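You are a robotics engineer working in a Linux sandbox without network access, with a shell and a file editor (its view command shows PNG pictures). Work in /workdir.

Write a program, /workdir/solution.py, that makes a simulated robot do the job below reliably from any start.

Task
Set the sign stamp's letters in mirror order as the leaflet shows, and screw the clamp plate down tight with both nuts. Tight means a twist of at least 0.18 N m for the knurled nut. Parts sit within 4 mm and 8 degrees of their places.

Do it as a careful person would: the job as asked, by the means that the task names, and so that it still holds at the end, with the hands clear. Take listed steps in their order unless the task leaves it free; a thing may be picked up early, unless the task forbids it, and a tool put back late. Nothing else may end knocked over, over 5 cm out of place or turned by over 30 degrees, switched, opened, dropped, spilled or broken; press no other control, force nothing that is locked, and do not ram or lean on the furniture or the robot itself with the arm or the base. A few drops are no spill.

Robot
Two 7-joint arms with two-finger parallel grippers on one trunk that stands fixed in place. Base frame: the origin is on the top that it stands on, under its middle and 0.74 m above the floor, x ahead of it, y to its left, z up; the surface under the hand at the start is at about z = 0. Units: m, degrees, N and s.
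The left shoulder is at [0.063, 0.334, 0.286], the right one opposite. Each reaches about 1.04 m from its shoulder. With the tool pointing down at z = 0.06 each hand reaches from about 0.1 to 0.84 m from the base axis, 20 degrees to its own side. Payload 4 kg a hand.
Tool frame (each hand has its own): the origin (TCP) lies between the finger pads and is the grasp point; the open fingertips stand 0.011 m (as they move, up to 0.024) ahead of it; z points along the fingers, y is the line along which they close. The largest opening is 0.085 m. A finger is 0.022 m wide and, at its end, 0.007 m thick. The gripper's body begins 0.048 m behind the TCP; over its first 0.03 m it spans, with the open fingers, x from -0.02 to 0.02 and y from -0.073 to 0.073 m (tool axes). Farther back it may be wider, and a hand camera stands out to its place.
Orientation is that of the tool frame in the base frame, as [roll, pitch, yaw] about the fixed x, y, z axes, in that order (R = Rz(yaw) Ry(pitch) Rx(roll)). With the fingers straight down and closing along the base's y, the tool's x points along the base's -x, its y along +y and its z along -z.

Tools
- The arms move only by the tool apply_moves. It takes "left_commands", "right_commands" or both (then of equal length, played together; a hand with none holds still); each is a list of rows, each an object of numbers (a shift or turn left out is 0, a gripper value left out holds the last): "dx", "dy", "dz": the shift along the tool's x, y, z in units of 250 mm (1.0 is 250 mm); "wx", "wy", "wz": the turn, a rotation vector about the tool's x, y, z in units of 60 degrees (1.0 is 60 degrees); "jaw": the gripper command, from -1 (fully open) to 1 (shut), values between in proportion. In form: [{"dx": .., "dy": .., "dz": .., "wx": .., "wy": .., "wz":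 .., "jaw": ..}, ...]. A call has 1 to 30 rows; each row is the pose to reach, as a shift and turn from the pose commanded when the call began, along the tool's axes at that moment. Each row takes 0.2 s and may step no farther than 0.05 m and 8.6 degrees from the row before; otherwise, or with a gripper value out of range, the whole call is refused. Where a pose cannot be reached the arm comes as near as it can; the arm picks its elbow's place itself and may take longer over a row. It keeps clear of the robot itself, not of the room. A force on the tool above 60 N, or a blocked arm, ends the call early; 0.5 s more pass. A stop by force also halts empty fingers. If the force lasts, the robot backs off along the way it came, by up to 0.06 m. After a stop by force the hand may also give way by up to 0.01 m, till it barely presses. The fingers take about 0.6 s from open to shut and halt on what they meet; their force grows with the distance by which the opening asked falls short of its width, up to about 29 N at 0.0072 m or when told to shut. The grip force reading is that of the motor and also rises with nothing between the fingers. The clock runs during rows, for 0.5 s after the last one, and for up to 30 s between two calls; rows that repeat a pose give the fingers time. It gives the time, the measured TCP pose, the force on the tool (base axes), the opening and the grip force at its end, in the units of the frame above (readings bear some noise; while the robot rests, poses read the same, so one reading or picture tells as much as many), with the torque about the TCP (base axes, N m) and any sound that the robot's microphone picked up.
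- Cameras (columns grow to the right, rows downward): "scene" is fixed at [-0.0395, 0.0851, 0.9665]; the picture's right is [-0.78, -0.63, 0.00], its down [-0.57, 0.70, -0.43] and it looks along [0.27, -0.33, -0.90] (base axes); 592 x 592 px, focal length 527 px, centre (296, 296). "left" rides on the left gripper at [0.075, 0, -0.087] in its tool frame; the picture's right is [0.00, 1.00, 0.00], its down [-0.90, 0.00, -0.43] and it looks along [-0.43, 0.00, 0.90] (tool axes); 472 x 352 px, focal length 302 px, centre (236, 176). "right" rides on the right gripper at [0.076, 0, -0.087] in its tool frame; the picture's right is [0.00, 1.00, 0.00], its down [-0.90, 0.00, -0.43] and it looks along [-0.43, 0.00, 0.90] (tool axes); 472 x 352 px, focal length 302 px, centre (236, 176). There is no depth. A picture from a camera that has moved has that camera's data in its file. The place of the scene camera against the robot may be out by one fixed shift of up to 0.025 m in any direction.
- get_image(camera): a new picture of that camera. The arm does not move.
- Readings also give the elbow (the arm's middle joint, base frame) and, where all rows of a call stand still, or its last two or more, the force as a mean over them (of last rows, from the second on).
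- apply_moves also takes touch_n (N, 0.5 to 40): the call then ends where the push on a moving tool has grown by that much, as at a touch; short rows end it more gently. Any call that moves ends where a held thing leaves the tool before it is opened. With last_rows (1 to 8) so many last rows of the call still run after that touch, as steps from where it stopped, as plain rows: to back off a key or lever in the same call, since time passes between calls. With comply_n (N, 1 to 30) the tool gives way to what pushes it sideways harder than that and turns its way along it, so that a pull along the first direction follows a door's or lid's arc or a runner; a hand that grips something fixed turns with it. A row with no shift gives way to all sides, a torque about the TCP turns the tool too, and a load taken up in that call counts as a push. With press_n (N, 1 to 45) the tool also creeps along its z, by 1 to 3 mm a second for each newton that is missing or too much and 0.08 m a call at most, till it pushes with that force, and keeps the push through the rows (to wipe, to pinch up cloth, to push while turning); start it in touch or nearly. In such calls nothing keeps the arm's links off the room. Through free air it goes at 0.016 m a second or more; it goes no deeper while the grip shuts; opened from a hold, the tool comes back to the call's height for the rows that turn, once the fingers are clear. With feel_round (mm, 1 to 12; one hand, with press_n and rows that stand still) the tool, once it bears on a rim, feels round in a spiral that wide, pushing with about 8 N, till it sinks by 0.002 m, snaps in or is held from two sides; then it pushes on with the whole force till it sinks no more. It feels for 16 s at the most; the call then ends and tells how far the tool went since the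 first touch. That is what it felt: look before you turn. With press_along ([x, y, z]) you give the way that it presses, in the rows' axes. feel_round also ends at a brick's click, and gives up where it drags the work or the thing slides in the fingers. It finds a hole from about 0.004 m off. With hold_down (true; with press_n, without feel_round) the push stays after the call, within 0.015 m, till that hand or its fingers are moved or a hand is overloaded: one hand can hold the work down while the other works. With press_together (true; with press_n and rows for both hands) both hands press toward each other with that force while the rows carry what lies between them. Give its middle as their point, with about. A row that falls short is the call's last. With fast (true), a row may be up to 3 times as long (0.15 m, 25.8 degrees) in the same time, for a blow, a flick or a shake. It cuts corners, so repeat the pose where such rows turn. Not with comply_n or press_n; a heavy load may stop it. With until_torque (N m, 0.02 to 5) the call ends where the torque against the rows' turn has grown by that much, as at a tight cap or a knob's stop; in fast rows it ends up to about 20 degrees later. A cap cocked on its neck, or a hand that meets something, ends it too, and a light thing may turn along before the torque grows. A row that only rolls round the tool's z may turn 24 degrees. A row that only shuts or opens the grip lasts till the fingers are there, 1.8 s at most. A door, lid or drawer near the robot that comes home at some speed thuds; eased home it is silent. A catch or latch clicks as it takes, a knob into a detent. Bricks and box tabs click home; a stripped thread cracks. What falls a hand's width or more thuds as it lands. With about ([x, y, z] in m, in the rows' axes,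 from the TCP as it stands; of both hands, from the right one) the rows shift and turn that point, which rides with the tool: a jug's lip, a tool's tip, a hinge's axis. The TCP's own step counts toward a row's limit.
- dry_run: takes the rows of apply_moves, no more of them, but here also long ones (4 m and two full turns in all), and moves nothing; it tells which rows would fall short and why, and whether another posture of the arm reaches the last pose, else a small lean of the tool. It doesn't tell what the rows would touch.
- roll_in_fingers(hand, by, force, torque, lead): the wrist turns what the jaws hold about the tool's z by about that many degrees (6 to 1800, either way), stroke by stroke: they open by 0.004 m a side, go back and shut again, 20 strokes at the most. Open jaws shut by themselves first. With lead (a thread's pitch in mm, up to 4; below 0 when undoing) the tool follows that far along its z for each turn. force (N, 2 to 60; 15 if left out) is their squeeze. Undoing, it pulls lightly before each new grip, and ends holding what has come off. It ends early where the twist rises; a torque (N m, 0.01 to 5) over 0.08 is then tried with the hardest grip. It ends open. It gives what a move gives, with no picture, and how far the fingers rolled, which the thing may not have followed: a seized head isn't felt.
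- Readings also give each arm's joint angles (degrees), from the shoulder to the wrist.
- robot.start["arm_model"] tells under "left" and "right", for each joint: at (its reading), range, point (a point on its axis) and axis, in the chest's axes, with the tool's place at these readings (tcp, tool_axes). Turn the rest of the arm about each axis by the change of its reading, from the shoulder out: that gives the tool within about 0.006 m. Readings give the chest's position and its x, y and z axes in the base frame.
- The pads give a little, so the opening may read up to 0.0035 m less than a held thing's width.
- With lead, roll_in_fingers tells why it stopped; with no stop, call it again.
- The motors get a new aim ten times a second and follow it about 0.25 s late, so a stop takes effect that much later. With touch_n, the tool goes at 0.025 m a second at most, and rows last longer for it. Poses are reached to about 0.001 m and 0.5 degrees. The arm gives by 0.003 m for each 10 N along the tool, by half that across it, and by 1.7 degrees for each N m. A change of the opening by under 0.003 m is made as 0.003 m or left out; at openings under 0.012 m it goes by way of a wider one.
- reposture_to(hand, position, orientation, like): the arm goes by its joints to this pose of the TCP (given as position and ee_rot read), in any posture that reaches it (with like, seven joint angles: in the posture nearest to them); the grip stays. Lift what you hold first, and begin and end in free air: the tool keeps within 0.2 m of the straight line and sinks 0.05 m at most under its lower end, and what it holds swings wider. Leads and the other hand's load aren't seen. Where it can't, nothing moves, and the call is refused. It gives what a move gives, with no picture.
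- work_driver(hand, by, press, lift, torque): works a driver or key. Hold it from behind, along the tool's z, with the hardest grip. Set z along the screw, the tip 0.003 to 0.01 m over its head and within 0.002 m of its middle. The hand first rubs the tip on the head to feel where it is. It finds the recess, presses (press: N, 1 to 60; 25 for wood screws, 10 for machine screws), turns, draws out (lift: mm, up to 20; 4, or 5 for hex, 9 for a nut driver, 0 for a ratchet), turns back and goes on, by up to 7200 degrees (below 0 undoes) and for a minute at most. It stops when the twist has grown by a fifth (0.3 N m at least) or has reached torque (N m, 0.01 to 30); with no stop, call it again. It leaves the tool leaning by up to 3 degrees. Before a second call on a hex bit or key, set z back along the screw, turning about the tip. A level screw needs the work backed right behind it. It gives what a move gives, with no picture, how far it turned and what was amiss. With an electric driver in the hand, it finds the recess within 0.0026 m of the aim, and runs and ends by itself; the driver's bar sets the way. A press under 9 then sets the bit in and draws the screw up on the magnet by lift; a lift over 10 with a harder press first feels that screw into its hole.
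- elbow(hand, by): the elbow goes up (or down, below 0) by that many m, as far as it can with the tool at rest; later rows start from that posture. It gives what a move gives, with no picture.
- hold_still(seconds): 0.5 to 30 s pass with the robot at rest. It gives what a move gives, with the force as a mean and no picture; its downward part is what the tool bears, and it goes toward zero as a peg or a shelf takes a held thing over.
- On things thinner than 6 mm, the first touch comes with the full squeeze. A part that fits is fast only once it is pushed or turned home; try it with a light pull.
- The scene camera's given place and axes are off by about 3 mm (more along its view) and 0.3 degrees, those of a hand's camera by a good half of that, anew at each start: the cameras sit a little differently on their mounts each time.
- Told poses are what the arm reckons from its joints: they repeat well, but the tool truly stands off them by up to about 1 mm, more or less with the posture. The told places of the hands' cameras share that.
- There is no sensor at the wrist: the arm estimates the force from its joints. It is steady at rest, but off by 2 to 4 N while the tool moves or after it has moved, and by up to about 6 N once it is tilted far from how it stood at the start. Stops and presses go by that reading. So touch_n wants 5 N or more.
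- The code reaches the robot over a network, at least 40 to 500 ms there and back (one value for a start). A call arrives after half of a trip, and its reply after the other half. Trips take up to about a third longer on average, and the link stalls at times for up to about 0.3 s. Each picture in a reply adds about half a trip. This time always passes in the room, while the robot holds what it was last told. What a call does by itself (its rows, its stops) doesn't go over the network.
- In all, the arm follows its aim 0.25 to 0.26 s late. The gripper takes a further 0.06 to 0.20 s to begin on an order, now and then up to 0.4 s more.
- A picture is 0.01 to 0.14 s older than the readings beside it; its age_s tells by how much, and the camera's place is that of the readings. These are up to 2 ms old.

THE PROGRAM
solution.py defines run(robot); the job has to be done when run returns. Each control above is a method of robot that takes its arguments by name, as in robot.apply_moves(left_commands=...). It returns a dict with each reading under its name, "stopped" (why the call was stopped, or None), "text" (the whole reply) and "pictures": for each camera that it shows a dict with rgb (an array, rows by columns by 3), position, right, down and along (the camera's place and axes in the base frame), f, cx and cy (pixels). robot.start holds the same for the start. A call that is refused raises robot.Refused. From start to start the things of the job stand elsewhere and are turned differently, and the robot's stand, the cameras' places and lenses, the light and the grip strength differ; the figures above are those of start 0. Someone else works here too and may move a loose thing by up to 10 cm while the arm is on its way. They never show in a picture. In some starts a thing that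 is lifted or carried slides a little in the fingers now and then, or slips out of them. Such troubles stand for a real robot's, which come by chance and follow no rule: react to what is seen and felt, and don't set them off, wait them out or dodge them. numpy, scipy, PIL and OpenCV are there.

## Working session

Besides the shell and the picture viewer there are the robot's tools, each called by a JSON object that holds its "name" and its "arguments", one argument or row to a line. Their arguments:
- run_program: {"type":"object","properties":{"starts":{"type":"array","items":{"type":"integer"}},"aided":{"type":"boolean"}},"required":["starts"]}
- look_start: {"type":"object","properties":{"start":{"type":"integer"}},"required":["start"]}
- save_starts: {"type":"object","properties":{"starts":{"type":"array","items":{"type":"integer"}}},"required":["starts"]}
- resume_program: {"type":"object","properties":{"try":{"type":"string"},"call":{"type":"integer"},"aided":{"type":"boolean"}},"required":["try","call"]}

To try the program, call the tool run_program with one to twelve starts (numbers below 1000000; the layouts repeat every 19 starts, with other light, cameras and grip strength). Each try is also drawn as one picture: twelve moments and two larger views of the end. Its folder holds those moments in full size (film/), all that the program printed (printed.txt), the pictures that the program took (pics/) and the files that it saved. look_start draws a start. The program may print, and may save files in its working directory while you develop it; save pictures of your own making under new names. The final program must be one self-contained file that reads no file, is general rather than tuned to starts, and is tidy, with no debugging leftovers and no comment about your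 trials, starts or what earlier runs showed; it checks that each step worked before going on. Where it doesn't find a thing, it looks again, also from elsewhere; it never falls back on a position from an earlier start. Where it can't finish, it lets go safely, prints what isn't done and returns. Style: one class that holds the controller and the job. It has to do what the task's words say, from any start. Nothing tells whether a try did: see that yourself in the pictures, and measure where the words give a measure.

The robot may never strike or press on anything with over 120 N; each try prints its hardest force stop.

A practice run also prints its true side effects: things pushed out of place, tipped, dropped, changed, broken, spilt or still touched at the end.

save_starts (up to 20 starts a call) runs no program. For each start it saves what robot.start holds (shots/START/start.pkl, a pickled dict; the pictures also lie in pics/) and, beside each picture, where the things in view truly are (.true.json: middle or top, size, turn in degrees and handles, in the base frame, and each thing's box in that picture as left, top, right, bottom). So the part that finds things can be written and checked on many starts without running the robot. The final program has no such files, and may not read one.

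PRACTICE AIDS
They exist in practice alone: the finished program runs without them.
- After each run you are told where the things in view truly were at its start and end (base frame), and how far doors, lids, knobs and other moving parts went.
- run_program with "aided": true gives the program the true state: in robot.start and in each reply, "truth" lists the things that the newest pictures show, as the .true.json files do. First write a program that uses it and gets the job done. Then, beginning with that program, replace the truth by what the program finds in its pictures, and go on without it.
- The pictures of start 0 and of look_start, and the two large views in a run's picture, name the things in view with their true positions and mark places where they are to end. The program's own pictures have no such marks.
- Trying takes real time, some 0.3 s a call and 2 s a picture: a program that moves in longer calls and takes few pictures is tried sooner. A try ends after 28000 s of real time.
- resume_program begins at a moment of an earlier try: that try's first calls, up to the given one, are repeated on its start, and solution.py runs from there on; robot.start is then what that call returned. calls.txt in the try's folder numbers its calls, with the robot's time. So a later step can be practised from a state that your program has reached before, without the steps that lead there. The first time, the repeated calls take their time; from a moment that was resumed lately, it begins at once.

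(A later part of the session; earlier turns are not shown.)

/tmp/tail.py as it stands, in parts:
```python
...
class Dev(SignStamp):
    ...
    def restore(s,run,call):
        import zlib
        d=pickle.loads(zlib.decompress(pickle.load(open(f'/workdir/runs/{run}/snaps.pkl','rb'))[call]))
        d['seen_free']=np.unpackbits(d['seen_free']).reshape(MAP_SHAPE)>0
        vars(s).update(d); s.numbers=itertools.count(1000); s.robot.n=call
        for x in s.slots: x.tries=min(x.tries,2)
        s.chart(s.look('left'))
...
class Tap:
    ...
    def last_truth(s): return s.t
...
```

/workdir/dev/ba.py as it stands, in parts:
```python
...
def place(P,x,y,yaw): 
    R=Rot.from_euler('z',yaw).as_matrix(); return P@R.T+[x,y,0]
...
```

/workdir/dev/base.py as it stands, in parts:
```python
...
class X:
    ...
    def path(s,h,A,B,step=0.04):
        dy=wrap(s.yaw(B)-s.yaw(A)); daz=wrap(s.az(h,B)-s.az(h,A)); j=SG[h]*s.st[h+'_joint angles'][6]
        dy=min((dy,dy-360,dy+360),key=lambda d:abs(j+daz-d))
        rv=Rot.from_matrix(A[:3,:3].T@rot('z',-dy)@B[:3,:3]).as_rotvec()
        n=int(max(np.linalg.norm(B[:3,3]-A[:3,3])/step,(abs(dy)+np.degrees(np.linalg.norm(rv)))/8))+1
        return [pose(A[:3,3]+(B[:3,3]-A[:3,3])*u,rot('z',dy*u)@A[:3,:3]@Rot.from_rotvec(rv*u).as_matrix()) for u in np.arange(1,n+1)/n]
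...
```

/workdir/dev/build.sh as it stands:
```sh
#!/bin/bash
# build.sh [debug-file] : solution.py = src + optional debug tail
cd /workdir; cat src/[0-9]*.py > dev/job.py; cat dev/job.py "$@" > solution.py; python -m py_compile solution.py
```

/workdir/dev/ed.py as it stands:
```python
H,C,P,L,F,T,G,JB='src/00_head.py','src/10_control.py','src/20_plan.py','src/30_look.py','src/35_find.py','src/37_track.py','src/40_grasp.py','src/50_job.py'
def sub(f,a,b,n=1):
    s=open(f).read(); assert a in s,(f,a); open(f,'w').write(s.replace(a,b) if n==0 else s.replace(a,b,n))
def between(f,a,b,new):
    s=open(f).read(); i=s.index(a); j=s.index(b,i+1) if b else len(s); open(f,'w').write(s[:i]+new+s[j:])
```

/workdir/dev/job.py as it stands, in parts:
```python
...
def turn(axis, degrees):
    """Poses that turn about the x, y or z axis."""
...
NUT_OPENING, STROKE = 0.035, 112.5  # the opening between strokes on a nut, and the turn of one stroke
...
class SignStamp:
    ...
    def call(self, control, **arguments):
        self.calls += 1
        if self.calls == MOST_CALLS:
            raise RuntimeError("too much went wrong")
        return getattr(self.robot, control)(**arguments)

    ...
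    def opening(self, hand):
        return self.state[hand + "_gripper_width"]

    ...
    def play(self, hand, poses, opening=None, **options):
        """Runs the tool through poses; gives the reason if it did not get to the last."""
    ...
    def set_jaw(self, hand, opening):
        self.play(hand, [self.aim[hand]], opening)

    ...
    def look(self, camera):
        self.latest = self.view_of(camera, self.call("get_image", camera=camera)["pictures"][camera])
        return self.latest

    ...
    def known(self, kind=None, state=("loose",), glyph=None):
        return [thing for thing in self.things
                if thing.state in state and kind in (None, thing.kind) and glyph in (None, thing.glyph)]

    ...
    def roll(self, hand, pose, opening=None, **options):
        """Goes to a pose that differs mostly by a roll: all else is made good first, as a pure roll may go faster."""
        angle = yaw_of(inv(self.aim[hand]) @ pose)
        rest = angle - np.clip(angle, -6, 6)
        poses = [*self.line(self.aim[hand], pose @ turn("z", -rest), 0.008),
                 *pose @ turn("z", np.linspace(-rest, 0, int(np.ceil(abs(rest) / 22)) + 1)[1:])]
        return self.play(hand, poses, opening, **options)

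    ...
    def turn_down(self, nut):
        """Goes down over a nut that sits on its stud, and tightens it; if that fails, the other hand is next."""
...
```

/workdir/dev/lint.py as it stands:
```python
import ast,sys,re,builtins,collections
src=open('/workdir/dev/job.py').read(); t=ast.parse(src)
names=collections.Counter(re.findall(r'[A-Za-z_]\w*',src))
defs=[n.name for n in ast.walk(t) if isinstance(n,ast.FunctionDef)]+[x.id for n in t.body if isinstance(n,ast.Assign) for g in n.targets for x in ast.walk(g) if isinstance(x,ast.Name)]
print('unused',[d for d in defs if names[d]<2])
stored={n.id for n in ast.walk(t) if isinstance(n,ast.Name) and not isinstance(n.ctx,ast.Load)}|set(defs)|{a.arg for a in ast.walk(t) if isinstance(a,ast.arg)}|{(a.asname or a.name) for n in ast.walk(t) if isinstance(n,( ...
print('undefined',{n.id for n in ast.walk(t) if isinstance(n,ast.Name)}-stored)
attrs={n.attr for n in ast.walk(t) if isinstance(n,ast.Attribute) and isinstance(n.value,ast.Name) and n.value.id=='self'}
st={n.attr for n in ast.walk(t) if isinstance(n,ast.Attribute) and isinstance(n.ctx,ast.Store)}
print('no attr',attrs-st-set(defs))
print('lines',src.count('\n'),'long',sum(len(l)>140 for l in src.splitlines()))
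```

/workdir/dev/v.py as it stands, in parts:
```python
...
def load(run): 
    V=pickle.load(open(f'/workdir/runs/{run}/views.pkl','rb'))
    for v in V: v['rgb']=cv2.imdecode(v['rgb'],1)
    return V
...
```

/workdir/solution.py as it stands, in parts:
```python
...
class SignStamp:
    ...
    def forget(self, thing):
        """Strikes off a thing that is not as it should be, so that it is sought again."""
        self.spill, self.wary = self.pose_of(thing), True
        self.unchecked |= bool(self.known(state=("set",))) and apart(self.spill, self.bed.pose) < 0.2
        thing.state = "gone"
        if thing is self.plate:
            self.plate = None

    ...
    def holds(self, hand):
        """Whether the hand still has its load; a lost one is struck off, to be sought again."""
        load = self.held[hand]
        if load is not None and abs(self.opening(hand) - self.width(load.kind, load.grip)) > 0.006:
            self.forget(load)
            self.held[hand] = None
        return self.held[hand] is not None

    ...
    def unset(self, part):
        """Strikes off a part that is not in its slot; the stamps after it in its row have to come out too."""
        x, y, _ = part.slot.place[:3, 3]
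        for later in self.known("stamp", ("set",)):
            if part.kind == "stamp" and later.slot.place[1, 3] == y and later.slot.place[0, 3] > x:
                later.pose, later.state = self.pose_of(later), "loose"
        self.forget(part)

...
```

{"name": "resume_program", "arguments": {
  "try": "035_start65",
  "call": 439,
  "aided": true
}}

```text
start 65: the program ran to its end; ended at 1225 s after 592 calls; force stops 0; side effects: none; picture: runs/038_start65/film.png
truly, at the start (base frame, m): type bed middle [0.22, 0.061, 0.018], turned 102.0 degrees; letter s stamp middle [0.261, -0.119, 0.019], turned -104.0 degrees; letter p stamp middle [0.179, 0.251, 0.019], turned 155.0 degrees; letter r stamp middle [0.122, -0.126, 0.019], turned 112.0 degrees; letter i stamp middle [0.322, 0.403, 0.019], turned -88.0 degrees; letter n stamp middle [0.328, -0.125, 0.019], turned -81.0 degrees; letter g stamp middle [0.152, -0.181, 0.019], turned 74.0 degrees; letter f stamp middle [0.246, 0.4, 0.019], turned 86.0 degrees; letter a stamp middle [0.327, 0.331, 0.019], turned -165.0 degrees; letter i stamp middle [0.276, 0.348, 0.019], turned -33.0 degrees; letter r stamp middle [0.338, -0.064, 0.019], turned 12.0 degrees; daisy stamp middle [0.328, -0.247, 0.019], turned 35.0 degrees; clamp plate middle [0.371, 0.11, 0.017], turned -90.0 degrees; knurled nut middle [0.403, -0.031, 0.005], turned 40.0 degrees; knurled nut middle [0.302, -0.18, 0.005], turned 175.0 degrees; printed fair sign middle [0.546, -0.24, 0.001], turned -96.0 degrees
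truly, at the end (base frame, m): type bed middle [0.22, 0.061, 0.018], turned 102.0 degrees; letter s stamp middle [0.25, 0.018, 0.029], turned -78.0 degrees; letter p stamp middle [0.246, 0.038, 0.029], turned -78.0 degrees; letter r stamp middle [0.241, 0.057, 0.029], turned -78.0 degrees; letter i stamp middle [0.238, 0.076, 0.029], turned -78.0 degrees; letter n stamp middle [0.234, 0.096, 0.029], turned 102.0 degrees; letter g stamp middle [0.23, 0.115, 0.029], turned -78.0 degrees; daisy stamp middle [0.209, 0.01, 0.029], turned 102.0 degrees; letter f stamp middle [0.205, 0.029, 0.029], turned -78.0 degrees; letter a stamp middle [0.2, 0.048, 0.029], turned -78.0 degrees; letter i stamp middle [0.196, 0.068, 0.029], turned -78.0 degrees; letter r stamp middle [0.193, 0.087, 0.029], turned -78.0 degrees; daisy stamp middle [0.189, 0.106, 0.029], turned -78.0 degrees; clamp plate middle [0.22, 0.062, 0.022], turned -78.0 degrees; knurled nut middle [0.199, 0.159, 0.03], turned 42.0 degrees; knurled nut middle [0.302, -0.18, 0.005], turned 175.0 degrees
tight True (49.0, 102.0)
[25.1, 24.4, 24.4, 25.1, 25.7, 26.1, 26.1, 26.1, 25.7, 25.1] -45 (49.0, 102.0)
hold [0.1, 0.1, 0.1, 0.1, 0.1, 0.1, 0.11, 0.09]
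 0 M -0.24 (0.08 0.00) lag 0.36 (0.26 -0.04) w 24.4 nut 50 bed 102
 2 M 0.17 (0.06 -0.01) lag -0.09 (-0.04 -0.04) w 24.1 nut 50 bed 102
 4 M 0.35 (0.07 -0.01) lag -0.29 (-0.04 -0.14) w 24.1 nut 49 bed 102
 6 M 0.26 (-0.03 0.06) lag -0.29 (0.16 0.06) w 24.4 nut 48 bed 102
 8 M 0.34 (0.03 0.10) lag -0.38 (-0.04 -0.04) w 24.4 nut 47 bed 102
10 M 0.40 (0.00 0.00) lag -0.31 (-0.04 -0.04) w 24.8 nut 46 bed 102
12 M 0.46 (-0.06 0.00) lag -0.52 (0.06 -0.04) w 24.8 nut 46 bed 102
14 M 0.45 (0.04 0.04) lag -0.46 (0.06 -0.04) w 24.8 nut 45 bed 102
16 M 0.36 (0.08 -0.04) lag -0.52 (0.26 0.06) w 25.1 nut 44 bed 102
18 M 0.21 (0.04 0.04) lag -0.24 (0.06 -0.04) w 25.1 nut 44 bed 102
20 M 0.25 (0.13 0.05) lag -0.16 (0.36 0.26) w 25.7 nut 43 bed 101
22 M 0.20 (0.01 -0.03) lag -0.42 (0.06 -0.04) w 25.7 nut 43 bed 101
24 M 0.26 (0.05 -0.01) lag -0.16 (0.36 0.16) w 25.7 nut 43 bed 101
26 M 0.19 (-0.07 -0.02) lag -0.31 (0.36 0.06) w 25.7 nut 42 bed 101
28 M 0.32 (0.05 -0.03) lag -0.29 (0.06 -0.14) w 26.1 nut 42 bed 102
30 M 0.16 (-0.02 -0.05) lag -0.12 (-0.14 0.16) w 26.1 nut 42 bed 102
Done: the letters are set, the plate is on and both nuts are tight.
end t 1224.5 cpu 3
```

```bash
cd /workdir && grep -E " stroke |turn_down" runs/035_start75/log.txt | awk '{print $1,$3,$5,$6}' | tr '\n' ';'; cat > dev/x13.py <<'E'
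class X(Dev):
    def do_job(s):
        s.restore(RUN,CALL)
        s.turn_down([n for n in s.known('nut',('set',)) if not n.tight][0])
    def withdraw(s): pass
    def yaws(s,hand,at):
        s.look(hand); T=s.robot.last_truth(); T=T.get('things',T) if isinstance(T,dict) else T
        n=min([t for t in T if 'nut' in t['name']],key=lambda t:norm(np.array(t['centre'][:2])-at[:2,3]))
        return n['yaw'],[t['yaw'] for t in T if 'bed' in t['name']][0]
    count=0
    def stroke(s,hand,start,squeeze):
        s.count+=1
        def mz(): s.state=s.call('hold_still',seconds=0.5); return s.state[hand+'_moment'][2]
        if s.count not in SLOW:
            r=super().stroke(hand,start,squeeze)
            if s.count>min(SLOW)-3: print(s.count,np.round(np.array(r)*1e3,1),s.yaws(hand,start))
            return r
        s.roll(hand,start,NUT_OPENING); s.play(hand,[start,start],squeeze); before=s.opening(hand); out=[]
        for d in np.arange(1,29)*STROKE/28:
            q=start@turn('z',d); s.play(hand,[q]); out.append('%d:%.2f/%.1f/%d'%(d,mz(),s.opening(hand)*1e3,s.yaws(hand,start)[0]))
            if s.opening(hand)>before+0.0009: break
        after=s.opening(hand); s.set_jaw(hand,NUT_OPENING); print(s.count,'slow',*out,'open %.2f'%mz(),s.yaws(hand,start))
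        return before,before
Dev=X
E
```

```text
431 turn_down  ;441 stroke 24.9 24.9;445 stroke 26 26;449 stroke 25.6 25.6;453 stroke 24.9 23.9;457 stroke 23.9 23.9;461 stroke 23.9 23.9;465 stroke 23.9 23.9;469 stroke 23.9 23.9;473 stroke 23.9 23.9;477 stroke 23.9 23.9;481 stroke 23.9 23.9;485 stroke 23.9 23.9;489 stroke 23.9 23.9;493 stroke 23.9 23.9;497 stroke 23.9 23.9;501 stroke 23.9 23.9;505 stroke 23.9 23.9;509 stroke 23.9 23.9;513 stroke 23.9 26;517 stroke 25.6 25.3;521 stroke 26 24.3;525 stroke 24.3 26;544 turn_down  ;554 stroke 23.9 23.9;558 stroke 23.9 23.9;562 stroke 23.9 23.9;566 stroke 23.9 23.9;570 stroke 23.9 23.9;574 stroke 23.9 23.9;578 stroke 23.9 23.9;582 stroke 23.9 23.9;586 stroke 23.9 23.9;590 stroke 23.9 23.9;594 stroke 23.9 23.9;598 stroke 23.9 23.9;602 stroke 23.9 23.9;606 stroke 23.9 23.9;610 stroke 23.9 23.9;614 stroke 23.9 23.9;618 stroke 23.9 23.9;622 stroke 23.9 23.9;626 stroke 23.9 26;630 stroke 25.6 25.3;634 stroke 26 23.9;638 stroke 23.9 26;639 turn_down  ;649 stroke 25.3 25.6;653 stroke 24.9 25.6;657 stroke 25.6 24.9;661 stroke 25.6 24.9;665 stroke 24.9 25.6;
```

```bash
cd /workdir && (cat dev/dbg.py; echo "MOST_CALLS=99999; SLOW={18,19}; RUN,CALL='035_start75',431"; cat dev/x13.py) > /tmp/tail.py && bash dev/build.sh /tmp/tail.py && echo ok
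```

```text
ok
```

{"name": "resume_program", "arguments": {
  "try": "035_start75",
  "call": 431,
  "aided": true
}}

```text
start 75: the program ran to its end; ended at 978 s after 232 calls; force stops 0; side effects: none; picture: runs/039_start75/film.png
truly, at the start (base frame, m): type bed middle [0.174, 0.016, 0.018], turned 104.0 degrees; letter s stamp middle [0.463, -0.111, 0.019], turned 156.0 degrees; letter p stamp middle [0.278, 0.197, 0.019], turned 1.0 degrees; letter r stamp middle [0.195, -0.251, 0.019], turned -137.0 degrees; letter i stamp middle [0.316, 0.116, 0.019], turned -177.0 degrees; letter n stamp middle [0.501, -0.216, 0.019], turned -44.0 degrees; letter g stamp middle [0.282, -0.162, 0.019], turned 120.0 degrees; daisy stamp middle [0.144, 0.176, 0.019], turned 74.0 degrees; letter f stamp middle [0.238, 0.391, 0.019], turned -55.0 degrees; letter a stamp middle [0.46, 0.273, 0.019], turned -110.0 degrees; letter i stamp middle [0.393, 0.396, 0.019], turned 154.0 degrees; letter r stamp middle [0.33, -0.213, 0.019], turned -67.0 degrees; daisy stamp middle [0.319, -0.01, 0.019], turned -174.0 degrees; clamp plate middle [0.42, 0.048, 0.017], turned -90.0 degrees; knurled nut middle [0.332, 0.227, 0.005], turned -13.0 degrees; knurled nut middle [0.524, -0.152, 0.005], turned -5.0 degrees
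truly, at the end (base frame, m): type bed middle [0.174, 0.013, 0.018], turned 104.0 degrees; letter s stamp middle [0.206, -0.03, 0.03], turned -76.0 degrees; letter p stamp middle [0.201, -0.011, 0.029], turned -76.0 degrees; letter r stamp middle [0.147, 0.037, 0.029], turned -76.0 degrees; letter i stamp middle [0.192, 0.028, 0.029], turned -76.0 degrees; letter n stamp middle [0.187, 0.047, 0.029], turned 104.0 degrees; letter g stamp middle [0.183, 0.066, 0.029], turned -76.0 degrees; daisy stamp middle [0.166, -0.04, 0.03], turned 104.0 degrees; letter f stamp middle [0.161, -0.02, 0.029], turned -76.0 degrees; letter a stamp middle [0.156, -0.001, 0.029], turned -76.0 degrees; letter i stamp middle [0.152, 0.018, 0.029], turned 104.0 degrees; letter r stamp middle [0.197, 0.009, 0.029], turned -76.0 degrees; daisy stamp middle [0.142, 0.056, 0.029], turned -76.0 degrees; clamp plate middle [0.174, 0.012, 0.022], turned -76.0 degrees; knurled nut middle [0.332, 0.227, 0.005], turned -13.0 degrees; knurled nut middle [0.151, 0.11, 0.03], turned -16.0 degrees
16 [23.9 23.9] (-113.0, 104.0)
17 [23.9 23.9] (134.0, 104.0)
18 slow 4:0.03/23.9/130 8:0.06/23.9/126 12:0.04/23.9/122 16:0.06/23.9/118 20:0.01/23.9/114 24:-0.08/23.9/110 28:-0.06/23.9/106 32:-0.04/23.9/102 36:-0.03/23.9/98 40:0.09/23.9/94 44:0.01/23.9/90 48:0.00/23.9/86 52:0.06/23.9/82 56:0.13/23.9/78 60:-0.12/23.9/74 64:-0.02/23.9/70 68:0.06/23.9/66 72:0.09/23.9/62 76:-0.02/23.9/58 80:-0.04/23.9/54 84:0.03/23.9/50 88:0.06/23.9/46 92:-0.05/23.9/42 96:0.13/23.9/38 100:0.03/23.9/34 104:0.09/23.9/30 108:0.03/23.9/26 112:0.13/23.9/22 open 0.07 (22.0, 104.0)
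19 slow 4:0.07/23.9/18 8:0.02/23.9/14 12:0.10/23.9/10 16:0.02/23.9/6 20:0.06/23.9/2 24:0.10/23.9/-2 28:0.13/23.9/-6 32:0.28/23.9/-9 36:0.12/24.3/-11 40:0.32/24.9/-11 open -0.02 (-11.0, 104.0)
20 [25.3 25.3] (-12.0, 104.0)
21 [26.  24.3] (-14.0, 104.0)
22 [24.3 26. ] (-16.0, 104.0)
23 [25.6 24.9] (-16.0, 104.0)
24 [26.  24.3] (-16.0, 104.0)
25 [24.3 26. ] (-16.0, 104.0)
Done: the letters are set, the plate is on and both nuts are tight.
end t 978.1 cpu 3
```

```bash
cd /workdir && python - <<'E'
import sys; sys.path.insert(0,'dev')
from ed import *
sub(G,'''            self.forget(load)
            self.held[hand] = None
''','''            print(f"At {self.state['t']:.0f} s the {hand} hand is without its {load.kind}, which is sought again.")
            self.forget(load)
            self.held[hand] = None
''')
sub(JB,'''        x, y, _ = part.slot.place[:3, 3]
''','''        print(f"At {self.state['t']:.0f} s {part.slot.name} is not in its place, and is set again.")
        x, y, _ = part.slot.place[:3, 3]
''')
E
bash dev/build.sh && python dev/lint.py && awk 'length>120' solution.py | wc -l && grep -nE "trace|self\.last\b|open\(|pickle|truth|print\(" solution.py; tail -30 solution.py; cp solution.py dev/final_v1.py
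```

```text
unused ['__init__']
undefined set()
no attr set()
lines 2048 long 0
0
1418:            print(f"At {self.state['t']:.0f} s the {hand} hand is without its {load.kind}, which is sought again.")
1696:        print(f"At {self.state['t']:.0f} s {part.slot.name} is not in its place, and is set again.")
2041:            print(f"Not done, since {trouble}: {'; '.join(undone) or 'the last check is missing'}.")
2043:            print("Done: the letters are set, the plate is on and both nuts are tight.")

    def withdraw(self):
        """Puts down what a hand still holds, and takes both hands clear of the work."""
        for hand in sorted(SIDE, key=lambda hand: hand in self.parked):
            with contextlib.suppress(RuntimeError, self.robot.Refused):
                if self.holds(hand):
                    self.put_aside(hand)
            with contextlib.suppress(RuntimeError, self.robot.Refused):
                if self.holds(hand):
                    self.lift(hand, -self.tool(hand)[2, 3], stride=0.004, touch_n=TOUCH)
                    self.let_go(hand)
                if hand not in self.parked:
                    self.set_jaw(hand, self.opening(hand) + 0.007)
                    self.lift(hand, max(0.12 - self.tool(hand)[2, 3], 0), stride=0.015)
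                    self.park(hand)

    def run(self):
        try:
            self.do_job()
        except Exception as trouble:
            undone = [f"{slot.name} is not in place" for slot in self.open_slots()]
            undone += [f"{nut.slot.name} is not tight" for nut in self.known("nut", ("set",)) if not nut.tight]
            print(f"Not done, since {trouble}: {'; '.join(undone) or 'the last check is missing'}.")
        else:
            print("Done: the letters are set, the plate is on and both nuts are tight.")
        self.withdraw()


def run(robot):
    SignStamp(robot).run()
```

{"name": "run_program", "arguments": {
  "starts": [1900,2092,2283,2474,2665,2856,3047,3243,3434,3625,3817,4002]
}}

```text
start 1900: the program ran to its end; ended at 1189 s after 632 calls; force stops 0; side effects: none; picture: runs/040_start1900/film.png
truly, at the start (base frame, m): type bed middle [0.31, -0.12, 0.018], turned -92.0 degrees; letter s stamp middle [0.131, -0.184, 0.019], turned -87.0 degrees; letter p stamp middle [0.189, 0.017, 0.019], turned -130.0 degrees; letter r stamp middle [0.357, -0.298, 0.019], turned 45.0 degrees; letter i stamp middle [0.325, 0.147, 0.019], turned -6.0 degrees; letter g stamp middle [0.19, -0.361, 0.019], turned 41.0 degrees; daisy stamp middle [0.11, 0.16, 0.019], turned 100.0 degrees; letter f stamp middle [0.424, 0.064, 0.019], turned 73.0 degrees; letter a stamp middle [0.295, 0.099, 0.019], turned -92.0 degrees; letter i stamp middle [0.358, 0.1, 0.019], turned -65.0 degrees; letter r stamp middle [0.339, -0.358, 0.019], turned -96.0 degrees; clamp plate middle [0.428, -0.125, 0.017], turned -93.0 degrees; knurled nut middle [0.24, 0.175, 0.005], turned 59.0 degrees; knurled nut middle [0.193, -0.089, 0.005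], turned 153.0 degrees; plate rest middle [0.428, -0.125, 0.007], turned -93.0 degrees; leaflet middle [0.604, -0.169, 0.133], turned -89.0 degrees
truly, at the end (base frame, m): type bed middle [0.313, -0.115, 0.018], turned -92.0 degrees; letter s stamp middle [0.332, -0.166, 0.029], turned -92.0 degrees; letter p stamp middle [0.333, -0.146, 0.029], turned -92.0 degrees; letter r stamp middle [0.293, -0.086, 0.029], turned -92.0 degrees; letter i stamp middle [0.292, -0.105, 0.029], turned 88.0 degrees; letter n stamp middle [0.335, -0.087, 0.029], turned 88.0 degrees; letter g stamp middle [0.336, -0.068, 0.029], turned -92.0 degrees; daisy stamp middle [0.294, -0.066, 0.029], turned 88.0 degrees; letter f stamp middle [0.291, -0.145, 0.029], turned -92.0 degrees; letter a stamp middle [0.292, -0.125, 0.029], turned -92.0 degrees; letter i stamp middle [0.334, -0.107, 0.029], turned -92.0 degrees; letter r stamp middle [0.334, -0.126, 0.029], turned -92.0 degrees; daisy stamp middle [0.29, -0.165, 0.029], turned -92.0 degrees; clamp plate middle [0.312, -0.116, 0.022], turned -92.0 degrees; knurled nut middle [0.309, -0.215, 0.03], turned 156.0 degrees; knurled nut middle [0.317, -0.015, 0.03], turned -150.0 degrees
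Done: the letters are set, the plate is on and both nuts are tight.

start 2092: the program ran to its end; ended at 941 s after 558 calls; force stops 0; side effects: none; picture: runs/040_start2092/film.png
truly, at the start (base frame, m): type bed middle [0.298, 0.048, 0.018], turned -89.0 degrees; letter s stamp middle [0.356, -0.243, 0.019], turned 25.0 degrees; letter p stamp middle [0.173, 0.16, 0.019], turned -26.0 degrees; letter r stamp middle [0.121, -0.164, 0.019], turned -121.0 degrees; letter i stamp middle [0.321, 0.266, 0.019], turned -94.0 degrees; letter n stamp middle [0.308, -0.17, 0.019], turned 1.0 degrees; letter g stamp middle [0.107, 0.094, 0.019], turned -10.0 degrees; daisy stamp middle [0.453, 0.34, 0.019], turned -163.0 degrees; letter f stamp middle [0.485, 0.274, 0.019], turned 137.0 degrees; letter a stamp middle [0.411, 0.247, 0.019], turned -85.0 degrees; letter i stamp middle [0.195, 0.227, 0.019], turned 50.0 degrees; letter r stamp middle [0.433, -0.177, 0.019], turned 160.0 degrees; daisy stamp middle [0.185, -0.108, 0.019], turned 22.0 degrees; clamp plate middle [0.418, 0.028, 0.017], turned -92.0 degrees; knurled nut middle [0.3, 0.451, 0.005], turned 6.0 degrees; knurled nut middle [0.2, -0.31, 0.005], turned -98.0 degrees
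truly, at the end (base frame, m): type bed middle [0.298, 0.044, 0.018], turned -89.0 degrees; letter s stamp middle [0.32, -0.006, 0.029], turned -89.0 degrees; letter p stamp middle [0.32, 0.014, 0.029], turned -89.0 degrees; letter r stamp middle [0.277, 0.072, 0.029], turned -89.0 degrees; letter i stamp middle [0.277, 0.052, 0.029], turned -89.0 degrees; letter n stamp middle [0.319, 0.073, 0.029], turned -89.0 degrees; letter g stamp middle [0.319, 0.092, 0.029], turned -89.0 degrees; daisy stamp middle [0.278, -0.006, 0.029], turned -89.0 degrees; letter f stamp middle [0.278, 0.013, 0.029], turned -89.0 degrees; letter a stamp middle [0.278, 0.033, 0.029], turned -89.0 degrees; letter i stamp middle [0.319, 0.053, 0.029], turned 91.0 degrees; letter r stamp middle [0.319, 0.034, 0.029], turned -89.0 degrees; daisy stamp middle [0.277, 0.092, 0.029], turned -89.0 degrees; clamp plate middle [0.298, 0.043, 0.022], turned -89.0 degrees; knurled nut middle [0.297, 0.144, 0.03], turned 90.0 degrees; knurled nut middle [0.299, -0.056, 0.03], turned -63.0 degrees
Done: the letters are set, the plate is on and both nuts are tight.

start 2283: the program ran to its end; ended at 969 s after 609 calls; force stops 0; side effects: none; picture: runs/040_start2283/film.png
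truly, at the start (base frame, m): type bed middle [0.246, 0.003, 0.018], turned -92.0 degrees; letter s stamp middle [0.146, -0.052, 0.019], turned -1.0 degrees; letter p stamp middle [0.098, 0.035, 0.019], turned -88.0 degrees; letter r stamp middle [0.288, -0.177, 0.019], turned -53.0 degrees; letter i stamp middle [0.011, 0.217, 0.019], turned 87.0 degrees; letter n stamp middle [0.408, -0.301, 0.019], turned -164.0 degrees; letter g stamp middle [0.133, 0.082, 0.019], turned -176.0 degrees; daisy stamp middle [0.389, 0.134, 0.019], turned 65.0 degrees; letter f stamp middle [0.334, 0.188, 0.019], turned -4.0 degrees; letter a stamp middle [0.214, 0.213, 0.019], turned -10.0 degrees; letter i stamp middle [0.232, 0.318, 0.019], turned -125.0 degrees; letter r stamp middle [0.333, -0.249, 0.019], turned 81.0 degrees; daisy stamp middle [0.172, -0.159, 0.019], turned 163.0 degrees; clamp plate middle [0.394, -0.043, 0.017], turned -88.0 degrees; knurled nut middle [0.387, 0.39, 0.005], turned -153.0 degrees; knurled nut middle [0.245, -0.328, 0.005], turned -11.0 degrees
truly, at the end (base frame, m): type bed middle [0.247, 0.007, 0.018], turned -92.0 degrees; letter s stamp middle [0.266, -0.043, 0.029], turned -93.0 degrees; letter p stamp middle [0.268, -0.022, 0.029], turned -92.0 degrees; letter r stamp middle [0.268, -0.002, 0.029], turned -92.0 degrees; letter i stamp middle [0.227, 0.019, 0.029], turned 88.0 degrees; letter n stamp middle [0.27, 0.037, 0.029], turned -92.0 degrees; letter g stamp middle [0.27, 0.057, 0.029], turned -92.0 degrees; daisy stamp middle [0.228, 0.058, 0.029], turned 88.0 degrees; letter f stamp middle [0.226, -0.02, 0.029], turned -92.0 degrees; letter a stamp middle [0.226, -0.001, 0.029], turned -92.0 degrees; letter i stamp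 middle [0.269, 0.018, 0.029], turned -92.0 degrees; letter r stamp middle [0.228, 0.039, 0.029], turned -92.0 degrees; daisy stamp middle [0.225, -0.041, 0.029], turned -93.0 degrees; clamp plate middle [0.247, 0.007, 0.022], turned -92.0 degrees; knurled nut middle [0.251, 0.107, 0.03], turned -114.0 degrees; knurled nut middle [0.244, -0.093, 0.03], turned 76.0 degrees
At 527 s the left hand is without its plate, which is sought again.
Done: the letters are set, the plate is on and both nuts are tight.

start 2474: the program ran to its end; ended at 1005 s after 588 calls; force stops 0; side effects: none; picture: runs/040_start2474/film.png
truly, at the start (base frame, m): type bed middle [0.266, -0.021, 0.018], turned -85.0 degrees; letter s stamp middle [0.218, -0.255, 0.019], turned -34.0 degrees; letter p stamp middle [0.438, 0.196, 0.019], turned 113.0 degrees; letter r stamp middle [0.326, -0.188, 0.019], turned -70.0 degrees; letter i stamp middle [0.29, 0.243, 0.019], turned 49.0 degrees; letter n stamp middle [0.17, -0.164, 0.019], turned -24.0 degrees; letter g stamp middle [0.479, -0.283, 0.019], turned -57.0 degrees; daisy stamp middle [0.124, 0.038, 0.019], turned -169.0 degrees; letter f stamp middle [0.129, 0.215, 0.019], turned -111.0 degrees; letter a stamp middle [0.324, 0.165, 0.019], turned 116.0 degrees; letter i stamp middle [0.162, -0.074, 0.019], turned -176.0 degrees; letter r stamp middle [0.413, -0.262, 0.019], turned -177.0 degrees; daisy stamp middle [0.226, -0.412, 0.019], turned 72.0 degrees; clamp plate middle [0.415, -0.032, 0.017], turned -76.0 degrees; knurled nut middle [0.415, 0.146, 0.005], turned 49.0 degrees; knurled nut middle [0.308, -0.417, 0.005], turned -20.0 degrees
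truly, at the end (base frame, m): type bed middle [0.267, -0.02, 0.018], turned -85.0 degrees; letter s stamp middle [0.292, -0.066, 0.029], turned -85.0 degrees; letter p stamp middle [0.29, -0.047, 0.029], turned -85.0 degrees; letter r stamp middle [0.289, -0.027, 0.029], turned -85.0 degrees; letter i stamp middle [0.245, -0.01, 0.029], turned 95.0 degrees; letter n stamp middle [0.286, 0.013, 0.029], turned 95.0 degrees; letter g stamp middle [0.284, 0.032, 0.029], turned -85.0 degrees; daisy stamp middle [0.242, 0.029, 0.029], turned 95.0 degrees; letter f stamp middle [0.249, -0.049, 0.029], turned -85.0 degrees; letter a stamp middle [0.247, -0.03, 0.029], turned -85.0 degrees; letter i stamp middle [0.287, -0.007, 0.029], turned 95.0 degrees; letter r stamp middle [0.244, 0.009, 0.029], turned -85.0 degrees; daisy stamp middle [0.25, -0.07, 0.029], turned -85.0 degrees; clamp plate middle [0.267, -0.019, 0.022], turned -85.0 degrees; knurled nut middle [0.259, 0.08, 0.03], turned 55.0 degrees; knurled nut middle [0.275, -0.12, 0.03], turned 19.0 degrees
Done: the letters are set, the plate is on and both nuts are tight.

start 2665: the program ran to its end; ended at 1512 s after 726 calls; force stops 0; side effects: none; picture: runs/040_start2665/film.png
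truly, at the start (base frame, m): type bed middle [0.31, 0.154, 0.018], turned -135.0 degrees; letter s stamp middle [0.171, 0.293, 0.019], turned -76.0 degrees; letter p stamp middle [0.46, 0.448, 0.019], turned -21.0 degrees; letter r stamp middle [0.232, -0.031, 0.019], turned 77.0 degrees; letter i stamp middle [0.489, 0.399, 0.019], turned 172.0 degrees; letter n stamp middle [0.026, 0.134, 0.019], turned 59.0 degrees; daisy stamp middle [0.389, 0.332, 0.019], turned 62.0 degrees; letter f stamp middle [0.404, 0.399, 0.019], turned 159.0 degrees; letter a stamp middle [0.561, 0.185, 0.019], turned 2.0 degrees; letter i stamp middle [0.402, 0.523, 0.019], turned 170.0 degrees; letter r stamp middle [0.1, -0.086, 0.019], turned -59.0 degrees; daisy stamp middle [0.083, 0.073, 0.019], turned 158.0 degrees; clamp plate middle [0.422, 0.102, 0.017], turned -132.0 degrees; knurled nut middle [0.506, 0.279, 0.005], turned 47.0 degrees; knurled nut middle [0.123, 0.218, 0.005], turned 44.0 degrees; leaflet middle [0.515, -0.056, 0.133], turned -136.0 degrees
truly, at the end (base frame, m): type bed middle [0.312, 0.152, 0.018], turned -136.0 degrees; letter s stamp middle [0.292, 0.104, 0.029], turned -136.0 degrees; letter p stamp middle [0.306, 0.118, 0.029], turned -136.0 degrees; letter r stamp middle [0.32, 0.132, 0.029], turned -136.0 degrees; letter i stamp middle [0.305, 0.175, 0.029], turned -136.0 degrees; letter n stamp middle [0.348, 0.159, 0.029], turned -136.0 degrees; letter g stamp middle [0.363, 0.172, 0.029], turned -136.0 degrees; daisy stamp middle [0.333, 0.203, 0.029], turned -136.0 degrees; letter f stamp middle [0.276, 0.147, 0.029], turned -136.0 degrees; letter a stamp middle [0.291, 0.162, 0.029], turned -136.0 degrees; letter i stamp middle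 [0.334, 0.145, 0.029], turned -136.0 degrees; letter r stamp middle [0.319, 0.189, 0.029], turned -136.0 degrees; daisy stamp middle [0.262, 0.134, 0.029], turned 44.0 degrees; clamp plate middle [0.312, 0.153, 0.022], turned -136.0 degrees; knurled nut middle [0.384, 0.222, 0.03], turned 33.0 degrees; knurled nut middle [0.24, 0.083, 0.03], turned -154.0 degrees
At 209 s the right hand is without its stamp, which is sought again.
Done: the letters are set, the plate is on and both nuts are tight.

start 2856: the program ran to its end; ended at 1043 s after 620 calls; force stops 0; side effects: none; picture: runs/040_start2856/film.png
truly, at the start (base frame, m): type bed middle [0.289, 0.011, 0.018], turned -91.0 degrees; letter s stamp middle [0.187, 0.138, 0.019], turned 101.0 degrees; letter p stamp middle [0.357, 0.27, 0.019], turned -65.0 degrees; letter r stamp middle [0.286, -0.162, 0.019], turned -10.0 degrees; letter i stamp middle [0.216, 0.303, 0.019], turned 38.0 degrees; letter n stamp middle [0.333, -0.187, 0.019], turned 7.0 degrees; letter g stamp middle [0.211, -0.244, 0.019], turned -77.0 degrees; daisy stamp middle [0.496, 0.248, 0.019], turned 44.0 degrees; letter a stamp middle [0.358, 0.178, 0.019], turned -60.0 degrees; letter i stamp middle [0.428, 0.212, 0.019], turned 94.0 degrees; letter r stamp middle [0.45, -0.188, 0.019], turned 82.0 degrees; daisy stamp middle [0.178, -0.073, 0.019], turned -78.0 degrees; clamp plate middle [0.421, 0.01, 0.017], turned -90.0 degrees; knurled nut middle [0.089, 0.152, 0.005], turned -170.0 degrees; knurled nut middle [0.312, -0.297, 0.005], turned -176.0 degrees; leaflet middle [0.604, 0.002, 0.133], turned -91.0 degrees
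truly, at the end (base frame, m): type bed middle [0.29, 0.006, 0.018], turned -91.0 degrees; letter s stamp middle [0.31, -0.045, 0.029], turned -91.0 degrees; letter p stamp middle [0.31, -0.024, 0.029], turned -91.0 degrees; letter r stamp middle [0.31, -0.005, 0.029], turned -91.0 degrees; letter i stamp middle [0.269, 0.016, 0.029], turned 89.0 degrees; letter n stamp middle [0.311, 0.035, 0.029], turned -91.0 degrees; letter g stamp middle [0.311, 0.054, 0.029], turned -91.0 degrees; daisy stamp middle [0.268, -0.043, 0.029], turned 89.0 degrees; letter f stamp middle [0.268, -0.023, 0.029], turned -91.0 degrees; letter a stamp middle [0.269, -0.004, 0.029], turned -91.0 degrees; letter i stamp middle [0.311, 0.015, 0.029], turned 89.0 degrees; letter r stamp middle [0.269, 0.035, 0.029], turned -91.0 degrees; daisy stamp middle [0.269, 0.055, 0.029], turned -91.0 degrees; clamp plate middle [0.29, 0.006, 0.022], turned -91.0 degrees; knurled nut middle [0.288, -0.094, 0.03], turned -124.0 degrees; knurled nut middle [0.292, 0.106, 0.03], turned -20.0 degrees
Done: the letters are set, the plate is on and both nuts are tight.

start 3047: the program ran to its end; ended at 989 s after 597 calls; force stops 0; side effects: none; picture: runs/040_start3047/film.png
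truly, at the start (base frame, m): type bed middle [0.29, -0.072, 0.018], turned 103.0 degrees; letter s stamp middle [0.41, -0.228, 0.019], turned -170.0 degrees; letter p stamp middle [0.422, 0.222, 0.019], turned -73.0 degrees; letter r stamp middle [0.426, -0.103, 0.019], turned 35.0 degrees; letter i stamp middle [0.333, 0.339, 0.019], turned -36.0 degrees; letter n stamp middle [0.159, -0.106, 0.019], turned 140.0 degrees; letter g stamp middle [0.18, -0.186, 0.019], turned 138.0 degrees; daisy stamp middle [0.363, 0.284, 0.019], turned 16.0 degrees; letter f stamp middle [0.201, 0.273, 0.019], turned -92.0 degrees; letter a stamp middle [0.239, 0.186, 0.019], turned -137.0 degrees; letter i stamp middle [0.17, 0.176, 0.019], turned -161.0 degrees; letter r stamp middle [0.273, -0.239, 0.019], turned -98.0 degrees; daisy stamp middle [0.471, -0.254, 0.019], turned 81.0 degrees; clamp plate middle [0.441, 0.063, 0.017], turned -90.0 degrees; knurled nut middle [0.274, 0.126, 0.005], turned -47.0 degrees; knurled nut middle [0.089, -0.13, 0.005], turned 66.0 degrees
truly, at the end (base frame, m): type bed middle [0.292, -0.07, 0.018], turned 103.0 degrees; letter s stamp middle [0.324, -0.115, 0.029], turned -77.0 degrees; letter p stamp middle [0.319, -0.096, 0.029], turned -77.0 degrees; letter r stamp middle [0.315, -0.076, 0.029], turned -77.0 degrees; letter i stamp middle [0.31, -0.057, 0.029], turned -77.0 degrees; letter n stamp middle [0.306, -0.038, 0.029], turned 103.0 degrees; letter g stamp middle [0.302, -0.019, 0.029], turned -77.0 degrees; daisy stamp middle [0.283, -0.124, 0.029], turned -77.0 degrees; letter f stamp middle [0.278, -0.105, 0.029], turned -77.0 degrees; letter a stamp middle [0.274, -0.086, 0.029], turned -77.0 degrees; letter i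 stamp middle [0.27, -0.067, 0.029], turned 103.0 degrees; letter r stamp middle [0.265, -0.048, 0.029], turned -77.0 degrees; daisy stamp middle [0.261, -0.029, 0.029], turned -77.0 degrees; clamp plate middle [0.292, -0.071, 0.022], turned -77.0 degrees; knurled nut middle [0.27, 0.027, 0.03], turned 16.0 degrees; knurled nut middle [0.314, -0.168, 0.03], turned 155.0 degrees
Done: the letters are set, the plate is on and both nuts are tight.

start 3243: the program ran to its end; ended at 1159 s after 663 calls; force stops 0; side effects: none; picture: runs/040_start3243/film.png
truly, at the start (base frame, m): type bed middle [0.292, 0.037, 0.018], turned -83.0 degrees; letter s stamp middle [0.235, -0.384, 0.019], turned 138.0 degrees; letter p stamp middle [0.244, 0.434, 0.019], turned 121.0 degrees; letter r stamp middle [0.298, -0.233, 0.019], turned -55.0 degrees; letter i stamp middle [0.085, 0.021, 0.019], turned 123.0 degrees; letter n stamp middle [0.202, 0.057, 0.019], turned -167.0 degrees; letter g stamp middle [0.432, -0.184, 0.019], turned 162.0 degrees; daisy stamp middle [0.332, 0.245, 0.019], turned -7.0 degrees; letter f stamp middle [0.317, 0.32, 0.019], turned 91.0 degrees; letter a stamp middle [0.257, 0.291, 0.019], turned -32.0 degrees; letter r stamp middle [0.158, -0.112, 0.019], turned 21.0 degrees; daisy stamp middle [0.379, -0.219, 0.019], turned -169.0 degrees; clamp plate middle [0.445, 0.055, 0.017], turned -82.0 degrees; knurled nut middle [0.149, 0.056, 0.005], turned 18.0 degrees; knurled nut middle [0.332, -0.177, 0.005], turned 83.0 degrees; leaflet middle [0.617, 0.03, 0.133], turned -89.0 degrees
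truly, at the end (base frame, m): type bed middle [0.296, 0.037, 0.018], turned -84.0 degrees; letter s stamp middle [0.322, -0.011, 0.029], turned -84.0 degrees; letter p stamp middle [0.32, 0.009, 0.029], turned -84.0 degrees; letter r stamp middle [0.318, 0.028, 0.029], turned -84.0 degrees; letter i stamp middle [0.275, 0.043, 0.029], turned -84.0 degrees; letter n stamp middle [0.314, 0.067, 0.029], turned 96.0 degrees; letter g stamp middle [0.312, 0.087, 0.029], turned -84.0 degrees; daisy stamp middle [0.28, -0.015, 0.029], turned 96.0 degrees; letter f stamp middle [0.278, 0.004, 0.029], turned -84.0 degrees; letter a stamp middle [0.277, 0.024, 0.029], turned -84.0 degrees; letter i stamp middle [0.316, 0.048, 0.029], turned 96.0 degrees; letter r stamp middle [0.272, 0.063, 0.029], turned -84.0 degrees; daisy stamp middle [0.27, 0.082, 0.029], turned -84.0 degrees; clamp plate middle [0.297, 0.037, 0.022], turned -84.0 degrees; knurled nut middle [0.286, 0.137, 0.03], turned 86.0 degrees; knurled nut middle [0.306, -0.062, 0.03], turned 130.0 degrees
Done: the letters are set, the plate is on and both nuts are tight.

start 3434: the program ran to its end; ended at 1090 s after 621 calls; force stops 0; side effects: none; picture: runs/040_start3434/film.png
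truly, at the start (base frame, m): type bed middle [0.285, 0.061, 0.018], turned -95.0 degrees; letter s stamp middle [0.438, -0.162, 0.019], turned 76.0 degrees; letter p stamp middle [0.171, 0.188, 0.019], turned 163.0 degrees; letter r stamp middle [0.365, -0.276, 0.019], turned 85.0 degrees; letter i stamp middle [0.125, 0.203, 0.019], turned -55.0 degrees; letter n stamp middle [0.096, -0.223, 0.019], turned 169.0 degrees; letter g stamp middle [0.191, -0.004, 0.019], turned 106.0 degrees; daisy stamp middle [0.353, 0.29, 0.019], turned -29.0 degrees; letter f stamp middle [0.435, 0.388, 0.019], turned 42.0 degrees; letter a stamp middle [0.199, 0.269, 0.019], turned -94.0 degrees; letter i stamp middle [0.145, 0.121, 0.019], turned 80.0 degrees; letter r stamp middle [0.343, -0.111, 0.019], turned 45.0 degrees; daisy stamp middle [0.169, -0.319, 0.019], turned -79.0 degrees; clamp plate middle [0.407, 0.071, 0.017], turned -90.0 degrees; knurled nut middle [0.289, 0.256, 0.005], turned -85.0 degrees; knurled nut middle [0.349, -0.181, 0.005], turned 171.0 degrees
truly, at the end (base frame, m): type bed middle [0.286, 0.059, 0.018], turned -95.0 degrees; letter s stamp middle [0.303, 0.008, 0.029], turned -95.0 degrees; letter p stamp middle [0.305, 0.028, 0.029], turned -95.0 degrees; letter r stamp middle [0.268, 0.09, 0.029], turned -95.0 degrees; letter i stamp middle [0.266, 0.071, 0.029], turned -95.0 degrees; letter n stamp middle [0.31, 0.086, 0.029], turned -95.0 degrees; letter g stamp middle [0.312, 0.106, 0.029], turned -95.0 degrees; daisy stamp middle [0.27, 0.11, 0.029], turned 85.0 degrees; letter f stamp middle [0.263, 0.032, 0.029], turned -95.0 degrees; letter a stamp middle [0.265, 0.051, 0.029], turned -95.0 degrees; letter i stamp middle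 [0.308, 0.067, 0.029], turned 85.0 degrees; letter r stamp middle [0.306, 0.047, 0.029], turned -95.0 degrees; daisy stamp middle [0.261, 0.012, 0.029], turned 85.0 degrees; clamp plate middle [0.287, 0.058, 0.022], turned -95.0 degrees; knurled nut middle [0.277, -0.041, 0.03], turned -64.0 degrees; knurled nut middle [0.296, 0.158, 0.03], turned -112.0 degrees
Done: the letters are set, the plate is on and both nuts are tight.

start 3625: the program ran to its end; ended at 946 s after 582 calls; force stops 0; side effects: none; picture: runs/040_start3625/film.png
truly, at the start (base frame, m): type bed middle [0.306, -0.027, 0.018], turned -90.0 degrees; letter s stamp middle [0.424, -0.177, 0.019], turned 171.0 degrees; letter p stamp middle [0.336, 0.351, 0.019], turned -53.0 degrees; letter r stamp middle [0.349, -0.259, 0.019], turned 112.0 degrees; letter i stamp middle [0.281, 0.433, 0.019], turned 142.0 degrees; letter n stamp middle [0.288, -0.293, 0.019], turned 103.0 degrees; letter g stamp middle [0.436, -0.247, 0.019], turned -23.0 degrees; daisy stamp middle [0.203, 0.261, 0.019], turned -42.0 degrees; letter f stamp middle [0.171, 0.022, 0.019], turned -160.0 degrees; letter a stamp middle [0.098, 0.102, 0.019], turned -174.0 degrees; letter i stamp middle [0.12, -0.059, 0.019], turned -94.0 degrees; letter r stamp middle [0.433, -0.406, 0.019], turned -116.0 degrees; daisy stamp middle [0.209, -0.279, 0.019], turned 81.0 degrees; clamp plate middle [0.432, 0.002, 0.017], turned -90.0 degrees; knurled nut middle [0.414, 0.159, 0.005], turned 139.0 degrees; knurled nut middle [0.186, -0.232, 0.005], turned 3.0 degrees
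truly, at the end (base frame, m): type bed middle [0.307, -0.026, 0.018], turned -91.0 degrees; letter s stamp middle [0.328, -0.074, 0.029], turned -91.0 degrees; letter p stamp middle [0.328, -0.054, 0.029], turned -91.0 degrees; letter r stamp middle [0.287, 0.005, 0.029], turned -91.0 degrees; letter i stamp middle [0.286, -0.014, 0.029], turned 89.0 degrees; letter n stamp middle [0.329, 0.005, 0.029], turned -91.0 degrees; letter g stamp middle [0.329, 0.024, 0.029], turned -91.0 degrees; daisy stamp middle [0.286, -0.074, 0.029], turned -91.0 degrees; letter f stamp middle [0.286, -0.054, 0.029], turned -91.0 degrees; letter a stamp middle [0.286, -0.034, 0.029], turned -91.0 degrees; letter i stamp middle [0.328, -0.015, 0.029], turned 89.0 degrees; letter r stamp middle [0.328, -0.035, 0.029], turned -91.0 degrees; daisy stamp middle [0.287, 0.025, 0.029], turned -91.0 degrees; clamp plate middle [0.308, -0.025, 0.022], turned -91.0 degrees; knurled nut middle [0.309, 0.074, 0.03], turned 138.0 degrees; knurled nut middle [0.306, -0.126, 0.03], turned -27.0 degrees
Done: the letters are set, the plate is on and both nuts are tight.

start 3817: the program ran to its end; ended at 1191 s after 618 calls; force stops 0; side effects: none; picture: runs/040_start3817/film.png
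truly, at the start (base frame, m): type bed middle [0.29, 0.017, 0.018], turned -93.0 degrees; letter s stamp middle [0.107, -0.079, 0.019], turned -58.0 degrees; letter p stamp middle [0.4, 0.196, 0.019], turned 120.0 degrees; letter r stamp middle [0.363, -0.279, 0.019], turned -147.0 degrees; letter i stamp middle [0.265, 0.19, 0.019], turned -29.0 degrees; letter g stamp middle [0.257, -0.229, 0.019], turned -28.0 degrees; daisy stamp middle [0.137, 0.041, 0.019], turned 115.0 degrees; letter f stamp middle [0.399, 0.288, 0.019], turned 13.0 degrees; letter a stamp middle [0.491, 0.07, 0.019], turned 171.0 degrees; letter i stamp middle [0.395, -0.171, 0.019], turned -51.0 degrees; daisy stamp middle [0.369, -0.372, 0.019], turned 123.0 degrees; clamp plate middle [0.415, 0.002, 0.017], turned -92.0 degrees; knurled nut middle [0.448, 0.266, 0.005], turned -143.0 degrees; knurled nut middle [0.205, -0.492, 0.005], turned 73.0 degrees; plate rest middle [0.415, 0.002, 0.007], turned -92.0 degrees; leaflet middle [0.615, -0.04, 0.133], turned -90.0 degrees
truly, at the end (base frame, m): type bed middle [0.29, 0.017, 0.018], turned -93.0 degrees; letter s stamp middle [0.308, -0.032, 0.029], turned -93.0 degrees; letter p stamp middle [0.309, -0.012, 0.029], turned -93.0 degrees; letter r stamp middle [0.27, 0.049, 0.029], turned -93.0 degrees; letter i stamp middle [0.311, 0.027, 0.029], turned -93.0 degrees; letter n stamp middle [0.312, 0.047, 0.029], turned -93.0 degrees; letter g stamp middle [0.313, 0.067, 0.029], turned -93.0 degrees; daisy stamp middle [0.271, 0.069, 0.029], turned 87.0 degrees; letter f stamp middle [0.267, -0.01, 0.029], turned -93.0 degrees; letter a stamp middle [0.268, 0.01, 0.029], turned -93.0 degrees; letter i stamp middle [0.269,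 0.03, 0.029], turned 87.0 degrees; letter r stamp middle [0.31, 0.008, 0.029], turned -93.0 degrees; daisy stamp middle [0.266, -0.03, 0.029], turned 87.0 degrees; clamp plate middle [0.29, 0.018, 0.022], turned -93.0 degrees; knurled nut middle [0.295, 0.117, 0.03], turned 57.0 degrees; knurled nut middle [0.285, -0.083, 0.03], turned 95.0 degrees
Done: the letters are set, the plate is on and both nuts are tight.

start 4002: the program ran to its end; ended at 1054 s after 648 calls; force stops 0; side effects: none; picture: runs/040_start4002/film.png
truly, at the start (base frame, m): type bed middle [0.289, 0.197, 0.018], turned -86.0 degrees; letter s stamp middle [0.465, -0.154, 0.019], turned -130.0 degrees; letter p stamp middle [0.381, 0.522, 0.019], turned -61.0 degrees; letter r stamp middle [0.431, -0.055, 0.019], turned -168.0 degrees; letter i stamp middle [0.131, 0.22, 0.019], turned -177.0 degrees; letter n stamp middle [0.086, -0.195, 0.019], turned 54.0 degrees; letter g stamp middle [0.18, 0.012, 0.019], turned 31.0 degrees; daisy stamp middle [0.315, 0.533, 0.019], turned -169.0 degrees; letter a stamp middle [0.208, 0.462, 0.019], turned -42.0 degrees; letter i stamp middle [0.412, 0.367, 0.019], turned -154.0 degrees; letter r stamp middle [0.243, -0.013, 0.019], turned 118.0 degrees; daisy stamp middle [0.158, -0.1, 0.019], turned 101.0 degrees; clamp plate middle [0.421, 0.125, 0.017], turned -84.0 degrees; knurled nut middle [0.463, 0.359, 0.005], turned 130.0 degrees; knurled nut middle [0.193, 0.109, 0.005], turned -111.0 degrees; plate rest middle [0.421, 0.125, 0.007], turned -84.0 degrees
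truly, at the end (base frame, m): type bed middle [0.291, 0.193, 0.018], turned -88.0 degrees; letter s stamp middle [0.314, 0.143, 0.029], turned -88.0 degrees; letter p stamp middle [0.313, 0.163, 0.029], turned -88.0 degrees; letter r stamp middle [0.312, 0.182, 0.029], turned -88.0 degrees; letter i stamp middle [0.269, 0.2, 0.029], turned 92.0 degrees; letter n stamp middle [0.31, 0.221, 0.029], turned -88.0 degrees; letter g stamp middle [0.31, 0.241, 0.029], turned -88.0 degrees; daisy stamp middle [0.272, 0.141, 0.029], turned -88.0 degrees; letter f stamp middle [0.271, 0.161, 0.029], turned -88.0 degrees; letter a stamp middle [0.27, 0.18, 0.029], turned -88.0 degrees; letter i stamp middle [0.311, 0.202, 0.029], turned 92.0 degrees; letter r stamp middle [0.269, 0.219, 0.029], turned -88.0 degrees; daisy stamp middle [0.268, 0.239, 0.029], turned -88.0 degrees; clamp plate middle [0.291, 0.192, 0.022], turned -87.0 degrees; knurled nut middle [0.295, 0.093, 0.03], turned 99.0 degrees; knurled nut middle [0.287, 0.292, 0.03], turned -115.0 degrees
At 144 s the left hand is without its stamp, which is sought again.
Done: the letters are set, the plate is on and both nuts are tight.
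```

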